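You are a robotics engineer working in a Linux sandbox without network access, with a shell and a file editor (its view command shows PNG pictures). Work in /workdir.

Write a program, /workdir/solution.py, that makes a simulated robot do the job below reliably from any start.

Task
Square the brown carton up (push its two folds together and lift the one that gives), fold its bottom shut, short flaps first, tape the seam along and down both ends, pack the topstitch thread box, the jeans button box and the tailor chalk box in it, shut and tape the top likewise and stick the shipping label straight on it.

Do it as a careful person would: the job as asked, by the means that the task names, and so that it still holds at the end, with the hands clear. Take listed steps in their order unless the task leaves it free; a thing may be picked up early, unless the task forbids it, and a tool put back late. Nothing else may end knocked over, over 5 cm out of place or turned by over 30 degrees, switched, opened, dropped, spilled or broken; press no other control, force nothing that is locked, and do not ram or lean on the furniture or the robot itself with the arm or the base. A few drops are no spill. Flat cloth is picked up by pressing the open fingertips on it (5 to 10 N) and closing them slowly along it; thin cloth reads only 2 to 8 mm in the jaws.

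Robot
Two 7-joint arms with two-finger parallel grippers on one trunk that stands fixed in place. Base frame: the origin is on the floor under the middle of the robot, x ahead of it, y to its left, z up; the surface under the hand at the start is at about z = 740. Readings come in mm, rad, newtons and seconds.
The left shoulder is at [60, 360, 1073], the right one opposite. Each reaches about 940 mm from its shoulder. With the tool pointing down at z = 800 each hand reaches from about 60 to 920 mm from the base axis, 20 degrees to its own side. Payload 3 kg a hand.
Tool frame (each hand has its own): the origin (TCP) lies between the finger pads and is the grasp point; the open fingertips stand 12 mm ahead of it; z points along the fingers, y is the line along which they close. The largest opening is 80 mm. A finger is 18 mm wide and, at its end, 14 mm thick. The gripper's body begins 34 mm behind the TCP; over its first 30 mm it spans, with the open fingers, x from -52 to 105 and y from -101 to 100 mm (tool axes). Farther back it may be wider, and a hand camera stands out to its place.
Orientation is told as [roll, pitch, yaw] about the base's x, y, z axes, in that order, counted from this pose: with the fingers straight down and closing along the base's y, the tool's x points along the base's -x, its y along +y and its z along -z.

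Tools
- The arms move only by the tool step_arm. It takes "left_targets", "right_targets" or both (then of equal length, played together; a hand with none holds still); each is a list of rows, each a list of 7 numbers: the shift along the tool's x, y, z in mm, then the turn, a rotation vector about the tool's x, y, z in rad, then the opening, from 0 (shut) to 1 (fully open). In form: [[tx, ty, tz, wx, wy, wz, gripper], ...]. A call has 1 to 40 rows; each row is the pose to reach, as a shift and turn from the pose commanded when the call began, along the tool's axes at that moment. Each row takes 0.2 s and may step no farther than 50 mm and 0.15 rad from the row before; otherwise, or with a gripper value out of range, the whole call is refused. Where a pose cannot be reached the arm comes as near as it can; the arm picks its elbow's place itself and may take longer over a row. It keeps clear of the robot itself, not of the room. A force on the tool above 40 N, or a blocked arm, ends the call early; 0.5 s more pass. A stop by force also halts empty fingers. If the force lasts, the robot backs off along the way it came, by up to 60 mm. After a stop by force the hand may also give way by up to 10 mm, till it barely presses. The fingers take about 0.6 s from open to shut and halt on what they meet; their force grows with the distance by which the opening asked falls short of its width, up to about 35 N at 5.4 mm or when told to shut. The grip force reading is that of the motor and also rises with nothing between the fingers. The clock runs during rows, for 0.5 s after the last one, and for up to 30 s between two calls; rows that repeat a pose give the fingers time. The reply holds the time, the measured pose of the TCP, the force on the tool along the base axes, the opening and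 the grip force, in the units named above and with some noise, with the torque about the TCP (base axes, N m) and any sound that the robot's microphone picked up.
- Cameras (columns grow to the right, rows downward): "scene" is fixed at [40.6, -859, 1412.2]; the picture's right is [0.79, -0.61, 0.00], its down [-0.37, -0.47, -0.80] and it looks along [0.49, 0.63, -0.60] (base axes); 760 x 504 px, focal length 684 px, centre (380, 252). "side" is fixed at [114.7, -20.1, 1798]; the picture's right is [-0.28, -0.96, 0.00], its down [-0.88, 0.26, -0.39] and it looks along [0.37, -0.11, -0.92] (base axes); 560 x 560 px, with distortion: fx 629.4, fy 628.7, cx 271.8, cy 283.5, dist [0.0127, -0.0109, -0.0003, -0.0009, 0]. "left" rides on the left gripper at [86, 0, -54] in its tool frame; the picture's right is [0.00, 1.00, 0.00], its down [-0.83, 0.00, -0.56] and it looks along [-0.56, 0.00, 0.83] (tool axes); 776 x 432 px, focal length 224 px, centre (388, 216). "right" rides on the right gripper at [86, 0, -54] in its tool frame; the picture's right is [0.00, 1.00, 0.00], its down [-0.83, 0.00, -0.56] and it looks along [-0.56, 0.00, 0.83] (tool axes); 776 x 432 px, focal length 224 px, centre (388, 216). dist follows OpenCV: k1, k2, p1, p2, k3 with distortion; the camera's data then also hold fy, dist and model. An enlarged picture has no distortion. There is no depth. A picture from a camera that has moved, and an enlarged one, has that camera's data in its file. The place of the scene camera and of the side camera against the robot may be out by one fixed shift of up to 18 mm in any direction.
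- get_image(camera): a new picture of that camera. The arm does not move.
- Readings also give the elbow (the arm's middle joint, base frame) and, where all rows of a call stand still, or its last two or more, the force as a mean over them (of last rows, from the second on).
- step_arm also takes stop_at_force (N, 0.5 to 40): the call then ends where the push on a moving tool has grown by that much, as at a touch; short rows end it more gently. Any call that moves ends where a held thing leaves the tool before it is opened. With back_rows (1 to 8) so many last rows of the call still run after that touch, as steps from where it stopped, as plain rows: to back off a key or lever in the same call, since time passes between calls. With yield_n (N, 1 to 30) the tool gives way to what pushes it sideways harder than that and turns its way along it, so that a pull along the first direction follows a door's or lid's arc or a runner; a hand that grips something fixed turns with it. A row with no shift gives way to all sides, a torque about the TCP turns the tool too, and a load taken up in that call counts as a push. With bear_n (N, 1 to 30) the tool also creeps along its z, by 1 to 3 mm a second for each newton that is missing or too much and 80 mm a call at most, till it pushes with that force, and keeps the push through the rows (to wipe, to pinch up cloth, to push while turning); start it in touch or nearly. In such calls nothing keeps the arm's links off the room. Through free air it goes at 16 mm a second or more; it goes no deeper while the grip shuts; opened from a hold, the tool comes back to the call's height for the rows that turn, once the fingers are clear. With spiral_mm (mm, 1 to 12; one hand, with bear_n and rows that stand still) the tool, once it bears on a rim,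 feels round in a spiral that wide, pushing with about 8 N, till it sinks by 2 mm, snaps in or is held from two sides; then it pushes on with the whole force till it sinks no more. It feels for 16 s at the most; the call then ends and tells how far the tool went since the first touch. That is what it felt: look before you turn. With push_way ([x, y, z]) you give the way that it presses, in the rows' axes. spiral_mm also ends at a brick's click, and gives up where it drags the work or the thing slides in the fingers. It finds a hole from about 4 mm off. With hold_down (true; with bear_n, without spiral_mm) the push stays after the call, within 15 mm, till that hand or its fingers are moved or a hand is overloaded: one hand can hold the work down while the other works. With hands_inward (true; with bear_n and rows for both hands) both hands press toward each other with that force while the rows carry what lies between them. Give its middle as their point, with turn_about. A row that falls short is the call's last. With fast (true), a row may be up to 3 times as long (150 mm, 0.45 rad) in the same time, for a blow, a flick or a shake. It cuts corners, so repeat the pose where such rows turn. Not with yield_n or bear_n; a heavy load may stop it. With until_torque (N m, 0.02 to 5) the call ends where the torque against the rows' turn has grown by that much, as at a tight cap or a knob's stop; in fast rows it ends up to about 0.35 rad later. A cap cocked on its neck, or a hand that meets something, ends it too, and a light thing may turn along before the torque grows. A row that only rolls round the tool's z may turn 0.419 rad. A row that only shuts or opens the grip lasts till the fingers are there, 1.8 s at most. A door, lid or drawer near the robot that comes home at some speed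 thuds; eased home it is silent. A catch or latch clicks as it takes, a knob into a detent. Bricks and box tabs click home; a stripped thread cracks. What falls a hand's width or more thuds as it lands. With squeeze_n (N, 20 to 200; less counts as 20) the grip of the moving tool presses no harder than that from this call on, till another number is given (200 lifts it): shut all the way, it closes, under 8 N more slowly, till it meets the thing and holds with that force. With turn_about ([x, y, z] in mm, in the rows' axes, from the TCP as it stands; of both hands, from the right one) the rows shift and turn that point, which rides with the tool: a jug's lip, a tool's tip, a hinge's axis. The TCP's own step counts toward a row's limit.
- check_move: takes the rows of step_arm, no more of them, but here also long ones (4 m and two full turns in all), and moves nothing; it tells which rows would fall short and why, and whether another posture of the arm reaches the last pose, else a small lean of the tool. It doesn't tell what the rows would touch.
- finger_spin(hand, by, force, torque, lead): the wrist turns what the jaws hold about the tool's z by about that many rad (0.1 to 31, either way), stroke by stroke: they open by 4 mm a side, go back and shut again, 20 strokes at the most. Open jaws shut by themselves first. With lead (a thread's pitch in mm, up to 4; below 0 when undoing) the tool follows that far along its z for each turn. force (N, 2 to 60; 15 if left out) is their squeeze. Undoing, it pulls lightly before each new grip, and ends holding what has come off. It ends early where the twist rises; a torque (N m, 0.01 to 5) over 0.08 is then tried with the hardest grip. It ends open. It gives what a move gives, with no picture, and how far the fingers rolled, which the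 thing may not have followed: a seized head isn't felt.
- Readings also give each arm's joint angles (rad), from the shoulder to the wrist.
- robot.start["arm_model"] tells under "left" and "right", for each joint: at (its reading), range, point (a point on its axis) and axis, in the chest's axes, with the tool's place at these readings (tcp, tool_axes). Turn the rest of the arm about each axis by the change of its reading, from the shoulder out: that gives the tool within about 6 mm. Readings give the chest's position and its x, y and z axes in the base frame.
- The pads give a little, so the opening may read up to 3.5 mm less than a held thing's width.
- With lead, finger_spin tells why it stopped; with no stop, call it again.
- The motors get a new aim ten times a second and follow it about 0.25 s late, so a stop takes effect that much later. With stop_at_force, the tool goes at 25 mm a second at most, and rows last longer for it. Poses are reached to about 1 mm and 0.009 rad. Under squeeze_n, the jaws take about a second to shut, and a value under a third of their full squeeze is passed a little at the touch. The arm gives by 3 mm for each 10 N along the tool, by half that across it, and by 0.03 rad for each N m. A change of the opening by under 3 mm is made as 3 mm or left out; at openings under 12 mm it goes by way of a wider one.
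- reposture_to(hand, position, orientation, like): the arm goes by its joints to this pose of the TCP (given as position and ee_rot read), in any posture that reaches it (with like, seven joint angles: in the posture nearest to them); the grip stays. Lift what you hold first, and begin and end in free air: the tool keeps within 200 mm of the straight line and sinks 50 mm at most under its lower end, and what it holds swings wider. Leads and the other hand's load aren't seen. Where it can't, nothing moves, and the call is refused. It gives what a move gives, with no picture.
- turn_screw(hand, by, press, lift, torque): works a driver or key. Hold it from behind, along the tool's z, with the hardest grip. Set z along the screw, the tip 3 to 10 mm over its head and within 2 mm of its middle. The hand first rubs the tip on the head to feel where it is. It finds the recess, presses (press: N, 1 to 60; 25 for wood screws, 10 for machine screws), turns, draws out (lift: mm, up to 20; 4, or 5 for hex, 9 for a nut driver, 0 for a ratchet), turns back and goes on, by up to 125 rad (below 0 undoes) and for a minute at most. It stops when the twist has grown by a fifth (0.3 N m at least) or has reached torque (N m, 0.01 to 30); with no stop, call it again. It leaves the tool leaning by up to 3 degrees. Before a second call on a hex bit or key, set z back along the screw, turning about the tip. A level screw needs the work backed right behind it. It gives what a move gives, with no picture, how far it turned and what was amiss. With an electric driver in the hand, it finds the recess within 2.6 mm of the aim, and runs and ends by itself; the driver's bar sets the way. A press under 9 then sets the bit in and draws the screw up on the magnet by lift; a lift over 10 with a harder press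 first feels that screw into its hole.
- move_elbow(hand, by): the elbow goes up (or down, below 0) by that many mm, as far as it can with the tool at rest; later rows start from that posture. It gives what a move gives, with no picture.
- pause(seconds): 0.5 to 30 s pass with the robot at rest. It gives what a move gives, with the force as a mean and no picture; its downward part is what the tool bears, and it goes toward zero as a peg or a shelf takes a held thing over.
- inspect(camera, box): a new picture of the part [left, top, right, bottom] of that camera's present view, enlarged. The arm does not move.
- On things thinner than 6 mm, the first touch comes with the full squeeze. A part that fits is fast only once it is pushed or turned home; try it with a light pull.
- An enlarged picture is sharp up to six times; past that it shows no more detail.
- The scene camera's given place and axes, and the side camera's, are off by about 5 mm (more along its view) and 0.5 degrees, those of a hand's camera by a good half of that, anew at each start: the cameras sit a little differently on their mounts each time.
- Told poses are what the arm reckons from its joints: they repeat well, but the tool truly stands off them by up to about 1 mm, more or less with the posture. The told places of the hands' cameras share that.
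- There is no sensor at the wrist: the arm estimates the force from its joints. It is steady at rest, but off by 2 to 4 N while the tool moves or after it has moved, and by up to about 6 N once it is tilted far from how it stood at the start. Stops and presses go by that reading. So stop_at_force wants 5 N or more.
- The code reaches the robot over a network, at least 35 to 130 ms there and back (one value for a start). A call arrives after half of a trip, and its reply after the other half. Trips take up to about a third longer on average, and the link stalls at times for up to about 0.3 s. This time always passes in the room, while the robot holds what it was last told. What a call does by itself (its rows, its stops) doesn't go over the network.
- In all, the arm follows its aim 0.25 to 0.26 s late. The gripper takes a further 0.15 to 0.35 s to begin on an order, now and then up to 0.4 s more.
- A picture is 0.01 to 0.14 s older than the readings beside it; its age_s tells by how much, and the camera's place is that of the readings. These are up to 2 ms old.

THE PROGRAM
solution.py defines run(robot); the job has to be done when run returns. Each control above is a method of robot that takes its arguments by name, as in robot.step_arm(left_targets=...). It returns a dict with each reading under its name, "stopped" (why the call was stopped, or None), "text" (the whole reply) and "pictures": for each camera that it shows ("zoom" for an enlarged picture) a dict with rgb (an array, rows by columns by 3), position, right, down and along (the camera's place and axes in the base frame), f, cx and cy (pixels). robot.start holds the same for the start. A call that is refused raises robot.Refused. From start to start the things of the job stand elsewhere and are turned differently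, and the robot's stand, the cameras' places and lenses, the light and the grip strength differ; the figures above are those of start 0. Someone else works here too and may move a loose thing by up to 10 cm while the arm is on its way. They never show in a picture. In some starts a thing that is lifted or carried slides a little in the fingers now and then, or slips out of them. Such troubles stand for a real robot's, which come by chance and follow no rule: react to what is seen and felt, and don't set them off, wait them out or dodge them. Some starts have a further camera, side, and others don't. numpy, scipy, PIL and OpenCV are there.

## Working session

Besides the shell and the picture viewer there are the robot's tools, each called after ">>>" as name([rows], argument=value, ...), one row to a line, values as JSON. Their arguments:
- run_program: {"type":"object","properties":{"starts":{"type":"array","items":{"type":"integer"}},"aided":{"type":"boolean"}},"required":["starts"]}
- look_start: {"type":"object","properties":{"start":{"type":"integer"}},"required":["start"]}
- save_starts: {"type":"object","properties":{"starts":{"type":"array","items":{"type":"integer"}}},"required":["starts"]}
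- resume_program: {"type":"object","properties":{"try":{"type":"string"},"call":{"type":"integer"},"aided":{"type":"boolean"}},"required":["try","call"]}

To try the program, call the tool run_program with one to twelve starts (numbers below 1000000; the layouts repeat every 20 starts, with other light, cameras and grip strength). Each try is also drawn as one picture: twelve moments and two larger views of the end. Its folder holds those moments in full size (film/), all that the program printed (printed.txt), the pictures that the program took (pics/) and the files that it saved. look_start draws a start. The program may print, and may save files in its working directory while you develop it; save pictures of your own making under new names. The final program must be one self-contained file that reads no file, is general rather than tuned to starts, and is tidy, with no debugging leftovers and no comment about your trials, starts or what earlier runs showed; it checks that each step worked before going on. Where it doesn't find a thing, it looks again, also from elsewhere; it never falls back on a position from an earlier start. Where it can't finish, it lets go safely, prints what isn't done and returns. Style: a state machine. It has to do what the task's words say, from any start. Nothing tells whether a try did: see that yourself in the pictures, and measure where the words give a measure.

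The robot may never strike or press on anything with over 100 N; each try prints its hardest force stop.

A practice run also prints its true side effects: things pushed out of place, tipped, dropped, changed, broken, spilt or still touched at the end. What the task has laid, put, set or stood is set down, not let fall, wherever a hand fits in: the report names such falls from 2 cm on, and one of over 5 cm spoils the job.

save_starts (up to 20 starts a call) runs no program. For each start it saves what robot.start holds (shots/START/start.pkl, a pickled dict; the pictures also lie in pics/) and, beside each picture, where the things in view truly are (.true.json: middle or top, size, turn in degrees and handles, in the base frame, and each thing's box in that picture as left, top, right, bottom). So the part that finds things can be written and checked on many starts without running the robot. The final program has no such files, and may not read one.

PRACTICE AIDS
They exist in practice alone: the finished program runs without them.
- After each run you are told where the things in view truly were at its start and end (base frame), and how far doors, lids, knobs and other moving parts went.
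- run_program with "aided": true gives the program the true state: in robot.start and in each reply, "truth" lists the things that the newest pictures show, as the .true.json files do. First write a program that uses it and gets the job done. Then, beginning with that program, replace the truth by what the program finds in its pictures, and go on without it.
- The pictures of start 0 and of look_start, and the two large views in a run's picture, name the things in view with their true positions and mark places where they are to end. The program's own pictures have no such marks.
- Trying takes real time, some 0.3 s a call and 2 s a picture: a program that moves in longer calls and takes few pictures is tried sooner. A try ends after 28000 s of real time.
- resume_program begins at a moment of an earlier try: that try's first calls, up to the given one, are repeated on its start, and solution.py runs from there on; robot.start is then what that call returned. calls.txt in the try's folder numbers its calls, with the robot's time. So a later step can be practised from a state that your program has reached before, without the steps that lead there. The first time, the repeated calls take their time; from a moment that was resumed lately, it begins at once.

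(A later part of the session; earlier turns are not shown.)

View /workdir/v/a.png

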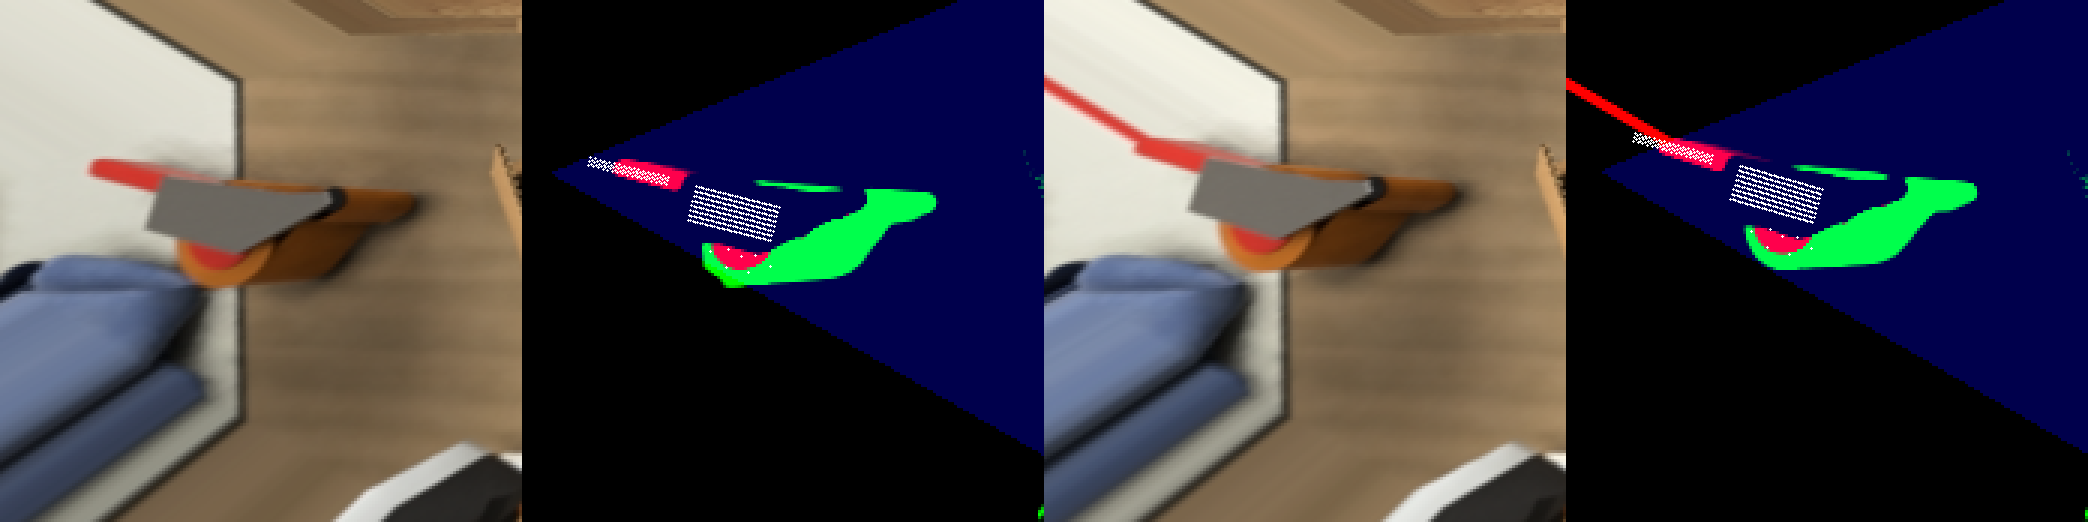

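>>> run_program(starts=[59,60,61,62,63,64,67,68,69,74,75,77], aided=true)

```text
start 59: the program ran to its end; ended at 1096 s after 549 calls; force stops 0; side effects: none; picture: runs/080_start59/film.png
truly, at the start (base frame, mm): brown carton middle [434.0, -261.0, 742.0], turned -71.0 degrees; topstitch thread box middle [506.0, 96.0, 757.0], turned 133.0 degrees; brown carton inside top [392.0, -276.0, 818.0], turned -71.0 degrees; jeans button box middle [509.0, -17.0, 755.0], turned 13.0 degrees; tailor chalk box middle [380.0, 49.0, 752.0], turned 167.0 degrees; shipping label middle [620.0, 108.0, 815.0], turned -94.0 degrees; label feeder middle [646.0, 107.0, 777.0], turned -94.0 degrees; brown carton back top flap middle [567.0, -373.0, 751.0], turned to 0.0 degrees (shut 90.0, open 0.0); brown carton back wall middle [484.0, -403.0, 751.0], turned to 178.0 degrees (shut 90.0, open 0.0); brown carton left top flap middle [502.0, -200.0, 748.0], turned to 0.0 degrees (shut 90.0, open 0.0); brown carton right wall middle [495.0, -436.0, 744.0], turned to 2.0 degrees (shut 90.0, open 0.0); brown carton left wall middle [422.0, -228.0, 748.0], turned to 2.0 degrees (shut 90.0, open 0.0); brown carton back bottom flap middle [400.0, -432.0, 751.0], turned to 0.0 degrees (shut 90.0, open 0.0); brown carton front top flap middle [518.0, -232.0, 742.0], turned to 0.0 degrees (shut 90.0, open 0.0); brown carton right bottom flap middle [415.0, -464.0, 744.0], turned to -0.0 degrees (shut 90.0, open 0.0); carton leaflet middle [813.0, -199.0, 873.0], turned -79.0 degrees
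truly, at the end (base frame, mm): brown carton middle [511.0, -347.0, 792.0], turned -161.0 degrees; topstitch thread box middle [490.0, -277.0, 761.0], turned -71.0 degrees; brown carton inside top [486.0, -274.0, 748.0], turned -161.0 degrees; jeans button box middle [490.0, -272.0, 817.0], turned -71.0 degrees; tailor chalk box middle [489.0, -272.0, 790.0], turned 109.0 degrees; shipping label middle [620.0, 108.0, 815.0], turned -94.0 degrees; brown carton front top flap middle [502.0, -319.0, 867.0], turned to 51.7 degrees (shut 90.0, open 0.0); red tape gun middle [570.0, -445.0, 818.0], turned -157.0 degrees; brown carton left top flap middle [558.0, -248.0, 835.0], turned to 96.5 degrees (shut 90.0, open 0.0); brown carton right top flap middle [420.0, -299.0, 835.0], turned to 96.7 degrees (shut 90.0, open 0.0); brown carton back top flap middle [476.0, -228.0, 867.0], turned to 51.5 degrees (shut 90.0, open 0.0); brown carton left wall middle [595.0, -237.0, 792.0], turned to 92.2 degrees (shut 90.0, open 0.0); brown carton right wall middle [383.0, -310.0, 792.0], turned to 92.2 degrees (shut 90.0, open 0.0); brown carton front bottom flap middle [499.0, -311.0, 742.0], turned to 90.2 degrees (shut 90.0, open 0.0); brown carton right bottom flap middle [420.0, -299.0, 748.0], turned to 93.6 degrees (shut 90.0, open 0.0); brown carton left bottom flap middle [558.0, -248.0, 747.0], turned to 92.5 degrees (shut 90.0, open 0.0)
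truly, parts that move: brown carton back top flap turns from 90 (shut) to 0 (open) degrees: 0 at the start, -74.3 to 90.5 on the way, 51.5 at the end; brown carton back wall turns from 90 (shut) to 0 (open) degrees: 178 at the start, 45 to 178 on the way, 87.8 at the end; brown carton left top flap turns from 90 (shut) to 0 (open) degrees: 0 at the start, 0 to 163.7 on the way, 96.5 at the end; brown carton right wall turns from 90 (shut) to 0 (open) degrees: 2 at the start, 2 to 135 on the way, 92.2 at the end; brown carton left wall turns from 90 (shut) to 0 (open) degrees: 2 at the start, 2 to 135 on the way, 92.2 at the end; brown carton back bottom flap turns from 90 (shut) to 0 (open) degrees: 0 at the start, -2.1 to 90.5 on the way, 90.2 at the end; brown carton front top flap turns from 90 (shut) to 0 (open) degrees: 0 at the start, -74.6 to 90.5 on the way, 51.7 at the end; brown carton right bottom flap turns from 90 (shut) to 0 (open) degrees: -0 at the start, -0 to 164.3 on the way, 93.6 at the end
OVED red tape gun [576.0, -485.0, 775.0] [556.0, -464.0, 769.0] -129.0 0
[180]   close gun [556.4, -464.5, -128.5] False err [0.4, -0.5, 0.5]
   close gun [558.6, -466.3, -73.5] False err [0.6, -0.3, 0.5]
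   [211] ['stopped in row 3 (right hand): the held thing left the tool; the commanded pose is now the measured one']
       ([421.9, 290.0, 1120.8], [1.8, -0.6, 1.2], [0.18, -0.57, 0.0, 2.49, 0.01, 1.26, 0.18]) ([533.0, -435.6, 814.2], [1.9, 0.1, -2.0], [-0.21, 0.31, 0.03, 2.46, -0.89, 0.36, 1.94])
tape: what the hand held slipped out
[217]   close gun [560.3, -464.3, -73.7] False err [1.3, -0.3, 0.3]
[241][253] <r> <r> <r> <rrrrrr> <r> <r> <r> <s>[299]   tape 100 100 100
[309] turn_over   work place [490.0, -270.0, 18.0]
[324] flare[335][341] pack[352]   [368] MOVED topstitch thread box [506.0, 96.0, 757.0] [488.0, 114.0, 757.0] 133.0 0
[369]   [387] SLID topstitch thread box [[1, 0, 6]] w 66.1
   packed topstitch thread box [0,4,4] 90 99
[391]   packed tailor chalk box [0,-1,38] 90 94
[412]   [421] MOVED jeans button box [509.0, -17.0, 755.0] [492.0, 45.0, 755.0] 17.0 0
   [422] MOVED jeans button box [492.0, 45.0, 755.0] [488.0, 60.0, 755.0] 13.0 0
pack: the fingers missed the jeans button box
[430]   packed jeans button box [-1,0,61] -90 86
[454][454] short_flaps[463][469] long_flaps[480][490][496] tape   [504] SLID gun [[-2, -1, 6], [-6, -6, 4]] w 0.0
   [504] ['stopped in row 1 (right hand): the held thing left the tool; the commanded pose is now the measured one']
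       ([406.1, -127.3, 1173.0], [1.0, 1.0, 0.4], [1.08, -0.04, -0.13, 1.94, 0.03, 0.99, -0.11]) ([463.8, -792.2, 813.9], [1.4, -1.0, 1.9], [-1.27, 0.55, 0.42, 2.17, 0.13, 0.3, -1.14])
tape: what the hand held slipped out
[510]   close gun [497.6, -783.8, 18.3] False err [1.6, 0.2, 0.3]
[534]   [548] SLID gun [[-205, -2, 76], [-238, 91, 100]] w 0.0
   [548] ['heard: thud', 'stopped (right hand): the held thing left the tool; the commanded pose is now the measured one']
Traceback (most recent call last):
  File "solution.py", line 1712, in tape
    self.run_tape(carton.place)
    ~~~~~~~~~~~~~^^^^^^^^^^^^^^
  File "solution.py", line 1742, in run_tape
    arms.reposture("right", arms.aim["right"], TAPE_POSTURE)
    ~~~~~~~~~~~~~~^^^^^^^^^^^^^^^^^^^^^^^^^^^^^^^^^^^^^^^^^^
  File "solution.py", line 817, in reposture
    raise Setback("the arm did not get there")
<run_path>.Setback: the arm did not get there
stopped
END t=1096 calls=549 fails=['tape', 'tape', 'tape', 'pack', 'tape', 'tape']

start 60: the program ran to its end; ended at 1062 s after 522 calls; force stops 0; side effects: none; picture: runs/080_start60/film.png
truly, at the start (base frame, mm): brown carton middle [402.0, -168.0, 742.0], turned -87.0 degrees; topstitch thread box middle [355.0, 170.0, 757.0], turned 100.0 degrees; brown carton inside top [358.0, -170.0, 818.0], turned -87.0 degrees; jeans button box middle [499.0, 114.0, 755.0], turned -80.0 degrees; tailor chalk box middle [446.0, 3.0, 752.0], turned 171.0 degrees; shipping label middle [582.0, -14.0, 815.0], turned -92.0 degrees; label feeder middle [608.0, -15.0, 777.0], turned -92.0 degrees; brown carton back top flap middle [498.0, -313.0, 751.0], turned to 0.0 degrees (shut 90.0, open 0.0); brown carton right top flap middle [496.0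, -349.0, 744.0], turned to -0.0 degrees (shut 90.0, open 0.0); brown carton back wall middle [409.0, -318.0, 751.0], turned to 178.0 degrees (shut 90.0, open 0.0); brown carton right wall middle [411.0, -353.0, 744.0], turned to 2.0 degrees (shut 90.0, open 0.0); brown carton front top flap middle [491.0, -164.0, 742.0], turned to 0.0 degrees (shut 90.0, open 0.0); brown carton left top flap middle [485.0, -129.0, 748.0], turned to 0.0 degrees (shut 90.0, open 0.0); red tape gun middle [522.0, -564.0, 769.0], turned 0.0 degrees; brown carton back bottom flap middle [321.0, -322.0, 751.0], turned to 0.0 degrees (shut 90.0, open 0.0); brown carton right bottom flap middle [326.0, -357.0, 744.0], turned to -0.0 degrees (shut 90.0, open 0.0)
truly, at the end (base frame, mm): brown carton middle [502.0, -348.0, 792.0], turned -158.0 degrees; topstitch thread box middle [473.0, -285.0, 760.0], turned -67.0 degrees; jeans button box middle [474.0, -290.0, 816.0], turned 112.0 degrees; tailor chalk box middle [474.0, -283.0, 789.0], turned 112.0 degrees; shipping label middle [487.0, -233.0, 845.0], turned -68.0 degrees; red tape gun middle [522.0, -562.0, 769.0], turned 0.0 degrees; brown carton front top flap middle [488.0, -313.0, 843.0], turned to 90.4 degrees (shut 90.0, open 0.0); brown carton right top flap middle [401.0, -304.0, 835.0], turned to 96.5 degrees (shut 90.0, open 0.0); brown carton right wall middle [366.0, -320.0, 792.0], turned to 87.5 degrees (shut 90.0, open 0.0); brown carton back top flap middle [453.0, -244.0, 843.0], turned to 90.4 degrees (shut 90.0, open 0.0); brown carton left top flap middle [539.0, -252.0, 836.0], turned to 95.0 degrees (shut 90.0, open 0.0); brown carton front bottom flap middle [488.0, -313.0, 742.0], turned to 90.0 degrees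 (shut 90.0, open 0.0); brown carton left wall middle [574.0, -236.0, 792.0], turned to 87.5 degrees (shut 90.0, open 0.0)
truly, parts that move: brown carton back top flap turns from 90 (shut) to 0 (open) degrees: 0 at the start, -74.9 to 90.5 on the way, 90.4 at the end; brown carton right top flap turns from 90 (shut) to 0 (open) degrees: -0 at the start, -0.3 to 164.2 on the way, 96.5 at the end; brown carton back wall turns from 90 (shut) to 0 (open) degrees: 178 at the start, 45 to 178 on the way, 92.5 at the end; brown carton right wall turns from 90 (shut) to 0 (open) degrees: 2 at the start, 2 to 135 on the way, 87.5 at the end; brown carton front top flap turns from 90 (shut) to 0 (open) degrees: 0 at the start, -74 to 90.5 on the way, 90.4 at the end; brown carton left top flap turns from 90 (shut) to 0 (open) degrees: 0 at the start, 0 to 162.2 on the way, 95 at the end; brown carton back bottom flap turns from 90 (shut) to 0 (open) degrees: 0 at the start, -2 to 90.5 on the way, 90 at the end; brown carton right bottom flap turns from 90 (shut) to 0 (open) degrees: -0 at the start, -0 to 164.9 on the way, 93.9 at the end
[0] survey   table [294.0, -880.0, 0.0] leaflet [758.0, -374.0, 4.0]
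   err [1.8 2.5 0.3]
[16] park_gun grip 40.8 [29] place_flat lying [403, -169, -87, 2]    [40] MOVED tailor chalk box [446.0, 3.0, 752.0] [446.0, 41.0, 752.0] 171.0 0
   drag to [470.0, -290.0, -90.0]
[45] lying [465, -291, -90, 2] [53] square_up[66] lying [468, -295, -91, 90] [74] stand_up   work place [480.0, -290.0, 18.0]
[83] short_flaps[93][99] long_flaps[111][121][127] tape   [134] ['stopped in row 3 (right hand): the held thing left the tool; the commanded pose is now the measured one']
       ([407.0, -157.5, 1195.5], [-0.9, 0.4, -0.5], [0.98, 0.03, -0.0, 1.78, 0.02, 1.06, -0.08]) ([467.5, -792.1, 815.0], [-1.4, -0.4, 0.8], [-0.84, 0.51, 0.03, 2.13, 0.63, 0.38, -1.48])
tape: what the hand held slipped out
[140]   close gun [503.6, -784.0, 11.6] False err [0.6, -0.0, 0.6]
[163] <r> <rr> <r> <rrrrrrr> <r> <r> <rr> <s>[206]   tape 100 100 100
[216] turn_over   work place [490.0, -270.0, 18.0]
[231] flare[242][248] pack[259]   [273] ['stopped in row 4 (left hand): the held thing left the tool; the commanded pose is now the measured one']
       ([356.3, 169.0, 855.2], [-0.2, -1.0, -0.4], [1.21, -0.03, -0.59, 2.74, -0.34, 0.65, -0.49]) ([422.7, -550.2, 1120.0], [-0.1, 0.1, 0.7], [-0.47, -0.44, -0.0, 2.39, -0.02, 1.22, -0.47])
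pack: what the hand held slipped out
[279]   packed topstitch thread box [2,2,4] -90 99
[303]   packed tailor chalk box [2,1,38] 90 93
[324]   packed jeans button box [2,-1,62] 90 92
[345][345] short_flaps[354][360] long_flaps[371]   carton [491.7, -271.9, 18.6] [-3, 95, 93, -9, -41] s0.68 err [0.7, -3.4, -0.4, 2.3]
[381][387] tape <r> <rr> <r> <rrrrrrr> <r> <r> <rr> <s>[423]   tape 100 100 100
[433] label   label (array([114.,  95.,   0.]), np.float64(-19.9), 0.48)
[438] press_label   label None
[455] label   label None
[477]   label (array([32., 34.,  0.]), np.float64(-0.3), 0.99)
[483] press_label   label (array([32., 34.,  0.]), np.float64(-0.3), 0.99)
[500] return_gun[514]END t=1062 calls=522 fails=['tape', 'pack']

start 61: the program ran to its end; ended at 1041 s after 500 calls; force stops 0; side effects: none; picture: runs/080_start61/film.png
truly, at the start (base frame, mm): brown carton middle [440.0, -229.0, 742.0], turned -103.0 degrees; topstitch thread box middle [494.0, 25.0, 757.0], turned -117.0 degrees; brown carton inside top [396.0, -220.0, 818.0], turned -103.0 degrees; jeans button box middle [375.0, -14.0, 755.0], turned -141.0 degrees; tailor chalk box middle [469.0, 181.0, 752.0], turned -109.0 degrees; shipping label middle [612.0, 140.0, 815.0], turned -117.0 degrees; label feeder middle [635.0, 128.0, 777.0], turned -117.0 degrees; brown carton back top flap middle [494.0, -395.0, 751.0], turned to 0.0 degrees (shut 90.0, open 0.0); brown carton right top flap middle [482.0, -428.0, 744.0], turned to -0.0 degrees (shut 90.0, open 0.0); red tape gun middle [545.0, -615.0, 769.0], turned 30.0 degrees; brown carton back wall middle [407.0, -376.0, 751.0], turned to 178.0 degrees (shut 90.0, open 0.0); brown carton right wall middle [399.0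, -410.0, 744.0], turned to 2.0 degrees (shut 90.0, open 0.0); brown carton front top flap middle [526.0, -249.0, 742.0], turned to 0.0 degrees (shut 90.0, open 0.0); brown carton left top flap middle [530.0, -214.0, 748.0], turned to 0.0 degrees (shut 90.0, open 0.0); brown carton back bottom flap middle [320.0, -356.0, 751.0], turned to 0.0 degrees (shut 90.0, open 0.0); brown carton right bottom flap middle [317.0, -391.0, 744.0], turned to -0.0 degrees (shut 90.0, open 0.0)
truly, at the end (base frame, mm): brown carton middle [496.0, -350.0, 792.0], turned -158.0 degrees; topstitch thread box middle [469.0, -282.0, 761.0], turned 113.0 degrees; brown carton inside top [467.0, -279.0, 748.0], turned -158.0 degrees; jeans button box middle [469.0, -283.0, 816.0], turned 113.0 degrees; tailor chalk box middle [469.0, -280.0, 789.0], turned 113.0 degrees; shipping label middle [485.0, -232.0, 845.0], turned -68.0 degrees; red tape gun middle [543.0, -614.0, 769.0], turned 30.0 degrees; brown carton front top flap middle [481.0, -314.0, 843.0], turned to 90.4 degrees (shut 90.0, open 0.0); brown carton right top flap middle [396.0, -307.0, 835.0], turned to 95.5 degrees (shut 90.0, open 0.0); label feeder middle [635.0, 128.0, 777.0], turned -117.0 degrees
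truly, parts that move: brown carton back top flap turns from 90 (shut) to 0 (open) degrees: 0 at the start, -74.4 to 90.5 on the way, 90.5 at the end; brown carton right top flap turns from 90 (shut) to 0 (open) degrees: -0 at the start, -0 to 162.2 on the way, 95.5 at the end; brown carton back wall turns from 90 (shut) to 0 (open) degrees: 178 at the start, 45.1 to 178 on the way, 92.1 at the end; brown carton right wall turns from 90 (shut) to 0 (open) degrees: 2 at the start, 2 to 134.9 on the way, 87.9 at the end; brown carton front top flap turns from 90 (shut) to 0 (open) degrees: 0 at the start, -73.7 to 90.5 on the way, 90.4 at the end; brown carton left top flap turns from 90 (shut) to 0 (open) degrees: 0 at the start, 0 to 160.4 on the way, 94 at the end; brown carton back bottom flap turns from 90 (shut) to 0 (open) degrees: 0 at the start, -2.1 to 90.5 on the way, 90 at the end; brown carton right bottom flap turns from 90 (shut) to 0 (open) degrees: -0 at the start, -0 to 163.5 on the way, 92.9 at the end
[0] survey   table [306.0, -832.0, 0.0] leaflet [706.0, -218.0, 0.0]
   err [1.9 1.7 0.7]
[16] park_gun grip 35.7 [29] place_flat lying [440, -229, -102, 2]    drag to [500.0, -230.0, -105.0]
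[38] lying [497, -232, -107, 2] [46] square_up[59] lying [496, -233, -106, 90] [67] stand_up   work place [490.0, -270.0, 18.0]
[76] short_flaps[86][92] long_flaps[104][114][120] tape <r> <rr> <r> <rrrrrr> <r> <r> <rr> <s>[158]   tape 100 100 100
[168] turn_over   work place [490.0, -270.0, 18.0]
[183] flare[194][200] pack[211]   [225] ['stopped in row 5 (left hand): the held thing left the tool; the commanded pose is now the measured one']
       ([493.5, 24.7, 867.2], [0.4, -2.4, -0.9], [0.76, 0.35, -0.05, 2.17, -0.36, 0.73, -1.04]) ([422.0, -549.8, 1120.6], [-0.3, -0.4, 0.6], [-0.48, -0.44, 0.0, 2.39, -0.02, 1.23, -0.48])
pack: what the hand held slipped out
[231]   packed topstitch thread box [0,-1,4] -89 99
[255]   [270] MOVED tailor chalk box [469.0, 181.0, 752.0] [450.0, 200.0, 752.0] -109.0 0
[271]   [286] SLID tailor chalk box [[-18, -23, 203]] w 40.6
   [286] ['heard: thud', 'stopped in row 3 (left hand): the held thing left the tool; the commanded pose is now the measured one']
       ([456.6, 117.1, 966.4], [1.5, -0.7, 1.2], [0.68, -0.08, -0.06, 2.45, -0.37, 0.82, -1.24]) ([421.7, -549.9, 1120.3], [-0.2, -1.9, 0.9], [-0.47, -0.44, -0.0, 2.39, -0.02, 1.23, -0.47])
pack: what the hand held slipped out
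[292]   packed tailor chalk box [0,-2,38] -90 99
[319]   packed jeans button box [-1,0,62] -89 95
[340][340] short_flaps[349][355] long_flaps[366][376][382] tape <r> <rr> <r> <rrrrrr> <r> <r> <rr> <s>[420]   tape 100 100 100
[430] label   label None
[455]   label (array([35., 37.,  0.]), np.float64(-0.2), 1.0)
[461] press_label   label (array([35., 37.,  0.]), np.float64(-0.2), 1.0)
[478] return_gun[492]END t=1041 calls=500 fails=['pack', 'pack']

start 62: the program ran to its end; ended at 618 s after 298 calls; force stops 0; side effects: none; picture: runs/080_start62/film.png
truly, at the start (base frame, mm): brown carton middle [460.0, -181.0, 742.0], turned -90.0 degrees; topstitch thread box middle [519.0, -17.0, 757.0], turned 168.0 degrees; brown carton inside top [416.0, -181.0, 818.0], turned -90.0 degrees; jeans button box middle [390.0, -15.0, 755.0], turned -4.0 degrees; tailor chalk box middle [554.0, 108.0, 752.0], turned -10.0 degrees; shipping label middle [645.0, 30.0, 815.0], turned -90.0 degrees; brown carton back top flap middle [548.0, -332.0, 751.0], turned to 0.0 degrees (shut 90.0, open 0.0); brown carton right top flap middle [543.0, -367.0, 744.0], turned to -0.0 degrees (shut 90.0, open 0.0); brown carton back wall middle [459.0, -331.0, 751.0], turned to 178.0 degrees (shut 90.0, open 0.0); brown carton right wall middle [459.0, -366.0, 744.0], turned to 2.0 degrees (shut 90.0, open 0.0); label feeder middle [671.0, 30.0, 777.0], turned -90.0 degrees; brown carton front top flap middle [549.0, -182.0, 742.0], turned to 0.0 degrees (shut 90.0, open 0.0); brown carton back bottom flap middle [370.0, -330.0, 751.0], turned to 0.0 degrees (shut 90.0, open 0.0); brown carton right bottom flap middle [374.0, -366.0, 744.0], turned to -0.0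 degrees (shut 90.0, open 0.0); brown carton left top flap middle [545.0, -147.0, 748.0], turned to 0.0 degrees (shut 90.0, open 0.0); carton leaflet middle [864.0, -300.0, 873.0], turned -90.0 degrees
truly, at the end (base frame, mm): brown carton middle [573.0, -291.0, 792.0], turned -93.0 degrees; topstitch thread box middle [638.0, -135.0, 757.0], turned 168.0 degrees; brown carton inside top [496.0, -287.0, 748.0], turned -93.0 degrees; jeans button box middle [490.0, -18.0, 755.0], turned -6.0 degrees; tailor chalk box middle [554.0, 108.0, 752.0], turned -10.0 degrees; shipping label middle [645.0, 30.0, 815.0], turned -90.0 degrees; brown carton right top flap middle [491.0, -402.0, 877.0], turned to 0.0 degrees (shut 90.0, open 0.0); brown carton back top flap middle [394.0, -289.0, 872.0], turned to -41.6 degrees (shut 90.0, open 0.0); brown carton right wall middle [491.0, -402.0, 792.0], turned to 87.5 degrees (shut 90.0, open 0.0); brown carton front top flap middle [598.0, -292.0, 872.0], turned to -40.5 degrees (shut 90.0, open 0.0); brown carton back wall middle [419.0, -290.0, 792.0], turned to 92.5 degrees (shut 90.0, open 0.0); brown carton right bottom flap middle [491.0, -364.0, 748.0], turned to 93.4 degrees (shut 90.0, open 0.0); red tape gun middle [507.0, -774.0, 769.0], turned 5.0 degrees; label feeder middle [671.0, 30.0, 777.0], turned -90.0 degrees
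truly, parts that move: brown carton back top flap turns from 90 (shut) to 0 (open) degrees: 0 at the start, -74.7 to 5.5 on the way, -41.6 at the end; brown carton right top flap turns from 90 (shut) to 0 (open) degrees: -0 at the start, -0.1 to -0 on the way, 0 at the end; brown carton back wall turns from 90 (shut) to 0 (open) degrees: 178 at the start, 45 to 178 on the way, 92.5 at the end; brown carton right wall turns from 90 (shut) to 0 (open) degrees: 2 at the start, 2 to 135 on the way, 87.5 at the end; brown carton front top flap turns from 90 (shut) to 0 (open) degrees: 0 at the start, -72.9 to 4.7 on the way, -40.5 at the end; brown carton back bottom flap turns from 90 (shut) to 0 (open) degrees: 0 at the start, -2 to 90.5 on the way, 90.4 at the end; brown carton right bottom flap turns from 90 (shut) to 0 (open) degrees: -0 at the start, -0 to 163.4 on the way, 93.4 at the end; brown carton left top flap turns from 90 (shut) to 0 (open) degrees: 0 at the start, 0 to 0 on the way, 0 at the end
[0] survey   table [297.0, -880.0, 0.0] leaflet [769.0, -290.0, 0.0]
   err [1.9 0.7 0.6]
[18] park_gun grip 43.6 [31] place_flat lying [461, -183, -90, 2]    [42] MOVED topstitch thread box [519.0, -17.0, 757.0] [639.0, -136.0, 757.0] 168.0 0
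   [46] MOVED jeans button box [390.0, -15.0, 755.0] [436.0, -16.0, 755.0] -3.0 0
   [47] MOVED jeans button box [436.0, -16.0, 755.0] [490.0, -18.0, 755.0] -6.0 0
   drag to [440.0, -190.0, -90.0]
[54] lying [470, -239, -114, 2]    drag to [430.0, -220.0, -90.0]
[66] lying [431, -220, -91, 2] [74] square_up[87] lying [433, -225, -90, 90] [95] stand_up   work place [490.0, -290.0, 18.0]
[104] short_flaps[114][120] long_flaps[132][142][148] tape <r> <rr> <r> <rrrrrrr> <r> <r> <rr> <s>[184]   tape 100 100 100
[194] turn_over   work place [490.0, -290.0, 18.0]
[209] flare[220][226] pack[237]pack: reposture_to was refused: it found no way there; nothing moved
[249]pack: reposture_to was refused: it found no way there; nothing moved
[259]pack: reposture_to was refused: it found no way there; nothing moved
[269]pack: reposture_to was refused: it found no way there; nothing moved
[279]pack: reposture_to was refused: it found no way there; nothing moved
[289]Traceback (most recent call last):
  File "solution.py", line 811, in reposture
    reply = self.call("reposture_to", hand=hand, position=pose.p.tolist(),
                      orientation=Rotation.from_matrix(pose.R @ down(0)).as_euler("xyz").tolist(),
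                      like=[float(q) for q in posture or upright_posture(hand, pose)])
  File "solution.py", line 2023, in call
    r = _call(self, control, **a)
  File "solution.py", line 713, in call
    raise Refusal(f"{control} was refused: {refusal}") from None
<run_path>.Refusal: reposture_to was refused: it found no way there; nothing moved
stopped
END t=618 calls=298 fails=['pack', 'pack', 'pack', 'pack', 'pack', 'pack']

start 63: the program ran to its end; ended at 611 s after 308 calls; force stops 0; side effects: none; picture: runs/080_start63/film.png
truly, at the start (base frame, mm): brown carton middle [480.0, -55.0, 742.0], turned -90.0 degrees; topstitch thread box middle [483.0, 117.0, 757.0], turned -94.0 degrees; brown carton inside top [435.0, -55.0, 818.0], turned -90.0 degrees; jeans button box middle [332.0, 104.0, 755.0], turned -104.0 degrees; tailor chalk box middle [342.0, 305.0, 752.0], turned -58.0 degrees; shipping label middle [645.0, 180.0, 815.0], turned -90.0 degrees; brown carton back top flap middle [569.0, -205.0, 751.0], turned to 0.0 degrees (shut 90.0, open 0.0); brown carton right top flap middle [565.0, -240.0, 744.0], turned to -0.0 degrees (shut 90.0, open 0.0); brown carton back wall middle [480.0, -205.0, 751.0], turned to 178.0 degrees (shut 90.0, open 0.0); brown carton right wall middle [480.0, -240.0, 744.0], turned to 2.0 degrees (shut 90.0, open 0.0); brown carton front top flap middle [569.0, -55.0, 742.0], turned to 0.0 degrees (shut 90.0, open 0.0); brown carton back bottom flap middle [391.0, -205.0, 751.0], turned to 0.0 degrees (shut 90.0, open 0.0); brown carton right bottom flap middle [395.0, -240.0, 744.0], turned to -0.0 degrees (shut 90.0, open 0.0); brown carton left top flap middle [565.0, -20.0, 748.0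], turned to 0.0 degrees (shut 90.0, open 0.0); carton leaflet middle [864.0, -150.0, 873.0], turned -90.0 degrees; brown carton left wall middle [480.0, -20.0, 748.0], turned to 2.0 degrees (shut 90.0, open 0.0)
truly, at the end (base frame, mm): brown carton middle [478.0, -165.0, 866.0], turned -162.0 degrees; topstitch thread box middle [483.0, 117.0, 757.0], turned -94.0 degrees; jeans button box middle [332.0, 104.0, 755.0], turned -104.0 degrees; tailor chalk box middle [342.0, 305.0, 752.0], turned -58.0 degrees; shipping label middle [645.0, 180.0, 815.0], turned -90.0 degrees; red tape gun middle [485.0, -566.0, 769.0], turned -34.0 degrees; brown carton back top flap middle [520.0, -311.0, 778.0], turned to 1.4 degrees (shut 90.0, open 0.0); brown carton back wall middle [520.0, -312.0, 866.0], turned to 92.6 degrees (shut 90.0, open 0.0); brown carton right top flap middle [393.0, -274.0, 782.0], turned to 0.0 degrees (shut 90.0, open 0.0); brown carton right wall middle [393.0, -274.0, 866.0], turned to 87.4 degrees (shut 90.0, open 0.0); brown carton back bottom flap middle [508.0, -276.0, 917.0], turned to 90.4 degrees (shut 90.0, open 0.0); brown carton right bottom flap middle [429.0, -263.0, 909.0], turned to 96.7 degrees (shut 90.0, open 0.0); small blue jeans middle [649.0, -866.0, 770.0], its own corners (two of the hem, then the upper outer ends) [[642.0, -854.0, 742.0], [566.0, -863.0, 746.0], [547.0, -920.0, 756.0], [643.0, -807.0, 801.0]], the middle of its top edge [652.0, -878.0, 776.0], 22% lying open; brown carton front bottom flap middle [490.0, -201.0, 917.0], turned to 90.4 degrees (shut 90.0, open 0.0); brown carton left bottom flap middle [568.0, -214.0, 910.0], turned to 94.2 degrees (shut 90.0, open 0.0); brown carton left top flap middle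 [605.0, -203.0, 782.0], turned to 0.0 degrees (shut 90.0, open 0.0)
truly, parts that move: brown carton back top flap turns from 90 (shut) to 0 (open) degrees: 0 at the start, 0 to 2.2 on the way, 1.4 at the end; brown carton right top flap turns from 90 (shut) to 0 (open) degrees: -0 at the start, -0 to -0 on the way, 0 at the end; brown carton back wall turns from 90 (shut) to 0 (open) degrees: 178 at the start, 45.1 to 178 on the way, 92.6 at the end; brown carton right wall turns from 90 (shut) to 0 (open) degrees: 2 at the start, 2 to 134.9 on the way, 87.4 at the end; brown carton front top flap turns from 90 (shut) to 0 (open) degrees: 0 at the start, -0.8 to 1.2 on the way, 0.1 at the end; brown carton back bottom flap turns from 90 (shut) to 0 (open) degrees: 0 at the start, -2 to 90.5 on the way, 90.4 at the end; brown carton right bottom flap turns from 90 (shut) to 0 (open) degrees: -0 at the start, -0 to 164 on the way, 96.7 at the end; brown carton left top flap turns from 90 (shut) to 0 (open) degrees: 0 at the start, 0 to 0 on the way, 0 at the end
  table [291.0, -730.0, 0.0] leaflet [767.0, -148.0, 0.0]
   err [2.5 1.3 0.4]
[17] park_gun grip 20.0 [30] place_flat lying [482, -54, -90, 2]    drag to [490.0, -190.0, -105.0]
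[39] lying [491, -189, -105, 2] [47] square_up[60] lying [491, -191, -105, 90] [68] stand_up   work place [500.0, -240.0, 18.0]
[77] short_flaps[87][93] long_flaps[105][115][121] tape <r> <r> <r> <rrrrr> <r>   [157] SLID gun [[-4, -3, -1], [-1, 3, 3]] w 23.1
 <s>[167]   tape 100 19 100
   [190] ['heard: thud', 'stopped in row 4 (right hand): the held thing left the tool; the commanded pose is now the measured one']
       ([433.9, -260.5, 930.8], [1.2, -0.8, 1.3], [0.72, 0.74, 0.42, 1.41, -0.32, 1.06, 1.52]) ([587.9, -358.4, 1146.6], [2.5, 0.0, -2.7], [0.06, 0.33, -0.48, 1.71, 1.06, 2.08, 0.77])
tape: what the hand held slipped out
[196]   [207] MOVED carton leaflet [864.0, -150.0, 873.0] [889.0, -143.0, 873.0] -86.0 0
   close gun [790.9, -372.0, -67.6] True err [4.9, 3.0, -0.6]
tape: the fingers came down on something
[218]   close gun [796.2, -366.3, -67.2] True err [5.2, 2.7, -0.2]
tape: the fingers came down on something
[236]   close gun [795.2, -364.5, -64.0] True err [4.2, 2.5, -0.0]
tape: the fingers came down on something
[254]   close gun [798.6, -360.1, -62.3] True err [4.6, 2.9, -0.3]
tape: the fingers came down on something
[272]   close gun [798.5, -357.2, -60.0] True err [4.5, 2.8, -0.0]
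   [288] SLID gun [[5, 1, 7], [1, 1, 6]] w 22.1
   [289] SLID gun [[-57, 1, 1], [-22, 1, 9]] w 22.1
   [291] SLID gun [[149, 0, -130], [49, 1, -41]] w 22.1
   close gun [486.2, -570.7, -34.2] False err [2.2, -0.7, -0.2]
   [307] ['stopped in row 3 (right hand): the held thing left the tool; the commanded pose is now the measured one']
       ([422.2, 289.7, 1120.6], [-0.1, -0.9, 0.5], [0.18, -0.57, 0.0, 2.49, 0.01, 1.26, 0.18]) ([446.3, -561.1, 813.9], [0.1, 0.4, -0.5], [-0.3, 0.26, -0.15, 2.75, 0.04, -0.16, 0.12])
Traceback (most recent call last):
  File "solution.py", line 783, in by
    return self.go(hand, shifted(self.aim[hand], shift), **options)
           ~~~~~~~^^^^^^^^^^^^^^^^^^^^^^^^^^^^^^^^^^^^^^^^^^^^^^^^^
  File "solution.py", line 780, in go
    return self.move(only(hand, *poses), **options)
           ~~~~~~~~~^^^^^^^^^^^^^^^^^^^^^^^^^^^^^^^
  File "solution.py", line 773, in move
    raise Setback("what the hand held slipped out")
<run_path>.Setback: what the hand held slipped out
stopped
END t=610 calls=308 fails=['tape', 'tape', 'tape', 'tape', 'tape', 'tape']

start 64: the program ran to its end; ended at 868 s after 426 calls; force stops 0; side effects: none; picture: runs/080_start64/film.png
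truly, at the start (base frame, mm): brown carton middle [579.0, -286.0, 742.0], turned -61.0 degrees; topstitch thread box middle [588.0, 53.0, 757.0], turned 92.0 degrees; brown carton inside top [540.0, -308.0, 818.0], turned -61.0 degrees; jeans button box middle [459.0, -42.0, 755.0], turned 141.0 degrees; tailor chalk box middle [472.0, 129.0, 752.0], turned -99.0 degrees; shipping label middle [722.0, -48.0, 815.0], turned -63.0 degrees; brown carton left bottom flap middle [488.0, -297.0, 748.0], turned to 0.0 degrees (shut 90.0, open 0.0); brown carton front bottom flap middle [502.0, -329.0, 742.0], turned to 0.1 degrees (shut 90.0, open 0.0); label feeder middle [745.0, -36.0, 777.0], turned -63.0 degrees; brown carton back bottom flap middle [574.0, -461.0, 751.0], turned to 0.0 degrees (shut 90.0, open 0.0); brown carton left wall middle [562.0, -256.0, 748.0], turned to 2.0 degrees (shut 90.0, open 0.0); brown carton back wall middle [652.0, -418.0, 751.0], turned to 178.0 degrees (shut 90.0, open 0.0); brown carton left top flap middle [637.0, -214.0, 748.0], turned to 0.0 degrees (shut 90.0, open 0.0); brown carton right wall middle [669.0, -448.0, 744.0], turned to 2.0 degrees (shut 90.0, open 0.0); brown carton front top flap middle [657.0, -243.0, 742.0], turned to 0.0 degrees (shut 90.0, open 0.0); brown carton back top flap middle [730.0, -374.0, 751.0], turned to -0.1 degrees (shut 90.0, open 0.0)
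truly, at the end (base frame, mm): brown carton middle [519.0, -346.0, 792.0], turned -162.0 degrees; topstitch thread box middle [492.0, -276.0, 761.0], turned -72.0 degrees; brown carton inside top [494.0, -273.0, 748.0], turned -162.0 degrees; jeans button box middle [491.0, -278.0, 817.0], turned 108.0 degrees; tailor chalk box middle [492.0, -281.0, 790.0], turned 108.0 degrees; shipping label middle [722.0, -48.0, 815.0], turned -63.0 degrees; brown carton front top flap middle [507.0, -310.0, 843.0], turned to 90.4 degrees (shut 90.0, open 0.0); brown carton right top flap middle [421.0, -296.0, 835.0], turned to 96.6 degrees (shut 90.0, open 0.0); brown carton right wall middle [385.0, -309.0, 792.0], turned to 87.5 degrees (shut 90.0, open 0.0); brown carton back top flap middle [476.0, -239.0, 843.0], turned to 90.5 degrees (shut 90.0, open 0.0); brown carton left top flap middle [562.0, -252.0, 835.0], turned to 96.7 degrees (shut 90.0, open 0.0); red tape gun middle [522.0, -788.0, 769.0], turned 5.0 degrees
truly, parts that move: brown carton left bottom flap turns from 90 (shut) to 0 (open) degrees: 0 at the start, 0 to 163.3 on the way, 93 at the end; brown carton front bottom flap turns from 90 (shut) to 0 (open) degrees: 0.1 at the start, 0 to 90.5 on the way, 90.1 at the end; brown carton back bottom flap turns from 90 (shut) to 0 (open) degrees: 0 at the start, -2.1 to 90.4 on the way, 90.1 at the end; brown carton left wall turns from 90 (shut) to 0 (open) degrees: 2 at the start, 2 to 134.9 on the way, 87.5 at the end; brown carton back wall turns from 90 (shut) to 0 (open) degrees: 178 at the start, 45.1 to 178 on the way, 92.5 at the end; brown carton left top flap turns from 90 (shut) to 0 (open) degrees: 0 at the start, 0 to 163.6 on the way, 96.7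 at the end; brown carton right wall turns from 90 (shut) to 0 (open) degrees: 2 at the start, 2 to 134.9 on the way, 87.5 at the end; brown carton front top flap turns from 90 (shut) to 0 (open) degrees: 0 at the start, -73 to 90.5 on the way, 90.4 at the end
 [500.8, -270.5, -92.0] [-2, -1, -1, -42, -38] s0.78 err [3.8, -1.0, 0.0, 2.5]
   packed tailor chalk box [1,4,38] -90 100
[255]   carton [501.0, -270.6, -92.0] [-2, -1, -1, -42, -38] s0.79 err [4.0, -1.1, 0.0, 2.6]
   packed jeans button box [0,0,62] 90 94
[276][276] short_flaps   carton [501.0, -270.7, -92.1] [-2, -1, -1, -42, -38] s0.78 err [4.0, -1.2, -0.0, 2.3]
[285]   carton [502.3, -271.9, -91.6] [-2, 96, 96, -42, -38] s0.76 err [3.8, -0.9, 0.2, 2.5]
[291] long_flaps[302]   carton [493.9, -271.5, 18.4] [-2, 94, 94, -12, -41] s0.78 err [3.4, -2.5, 0.3, 3.0]
[312]   carton [494.8, -274.7, 18.5] [-2, 97, 96, 51, 51] s0.79 err [3.8, -0.7, 0.2, 1.0]
[318] tape <r> <rr> <r> <rrrrrrr> <r> <r> <rsr> <s>[356]   carton [495.3, -275.4, 18.4] [-1, 90, 90, 90, 90] s0.74 err [3.8, -1.4, -0.1, 0.5]
   tape 100 100 100
[366] label   carton [495.1, -274.9, 18.5] [-1, 90, 90, 90, 90] s0.74 err [3.6, -0.9, -0.1, 0.5]
   label None
label: reposture_to was refused: it found no way there; nothing moved
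[377]   carton [495.5, -275.1, 18.4] [-2, 90, 90, 90, 90] s0.75 err [4.0, -1.1, -0.1, 0.5]
   label None
label: reposture_to was refused: it found no way there; nothing moved
[387]   carton [495.2, -275.2, 18.4] [-1, 90, 90, 90, 90] s0.74 err [3.7, -1.2, -0.1, 0.5]
   label None
label: reposture_to was refused: it found no way there; nothing moved
[397]   carton [495.1, -275.3, 18.4] [-1, 90, 90, 90, 90] s0.74 err [3.6, -1.3, -0.1, 0.5]
   label None
label: reposture_to was refused: it found no way there; nothing moved
[407]   carton [495.6, -274.9, 18.6] [-2, 90, 90, 90, 90] s0.73 err [4.1, -0.9, 0.1, 0.5]
   label None
label: reposture_to was refused: it found no way there; nothing moved
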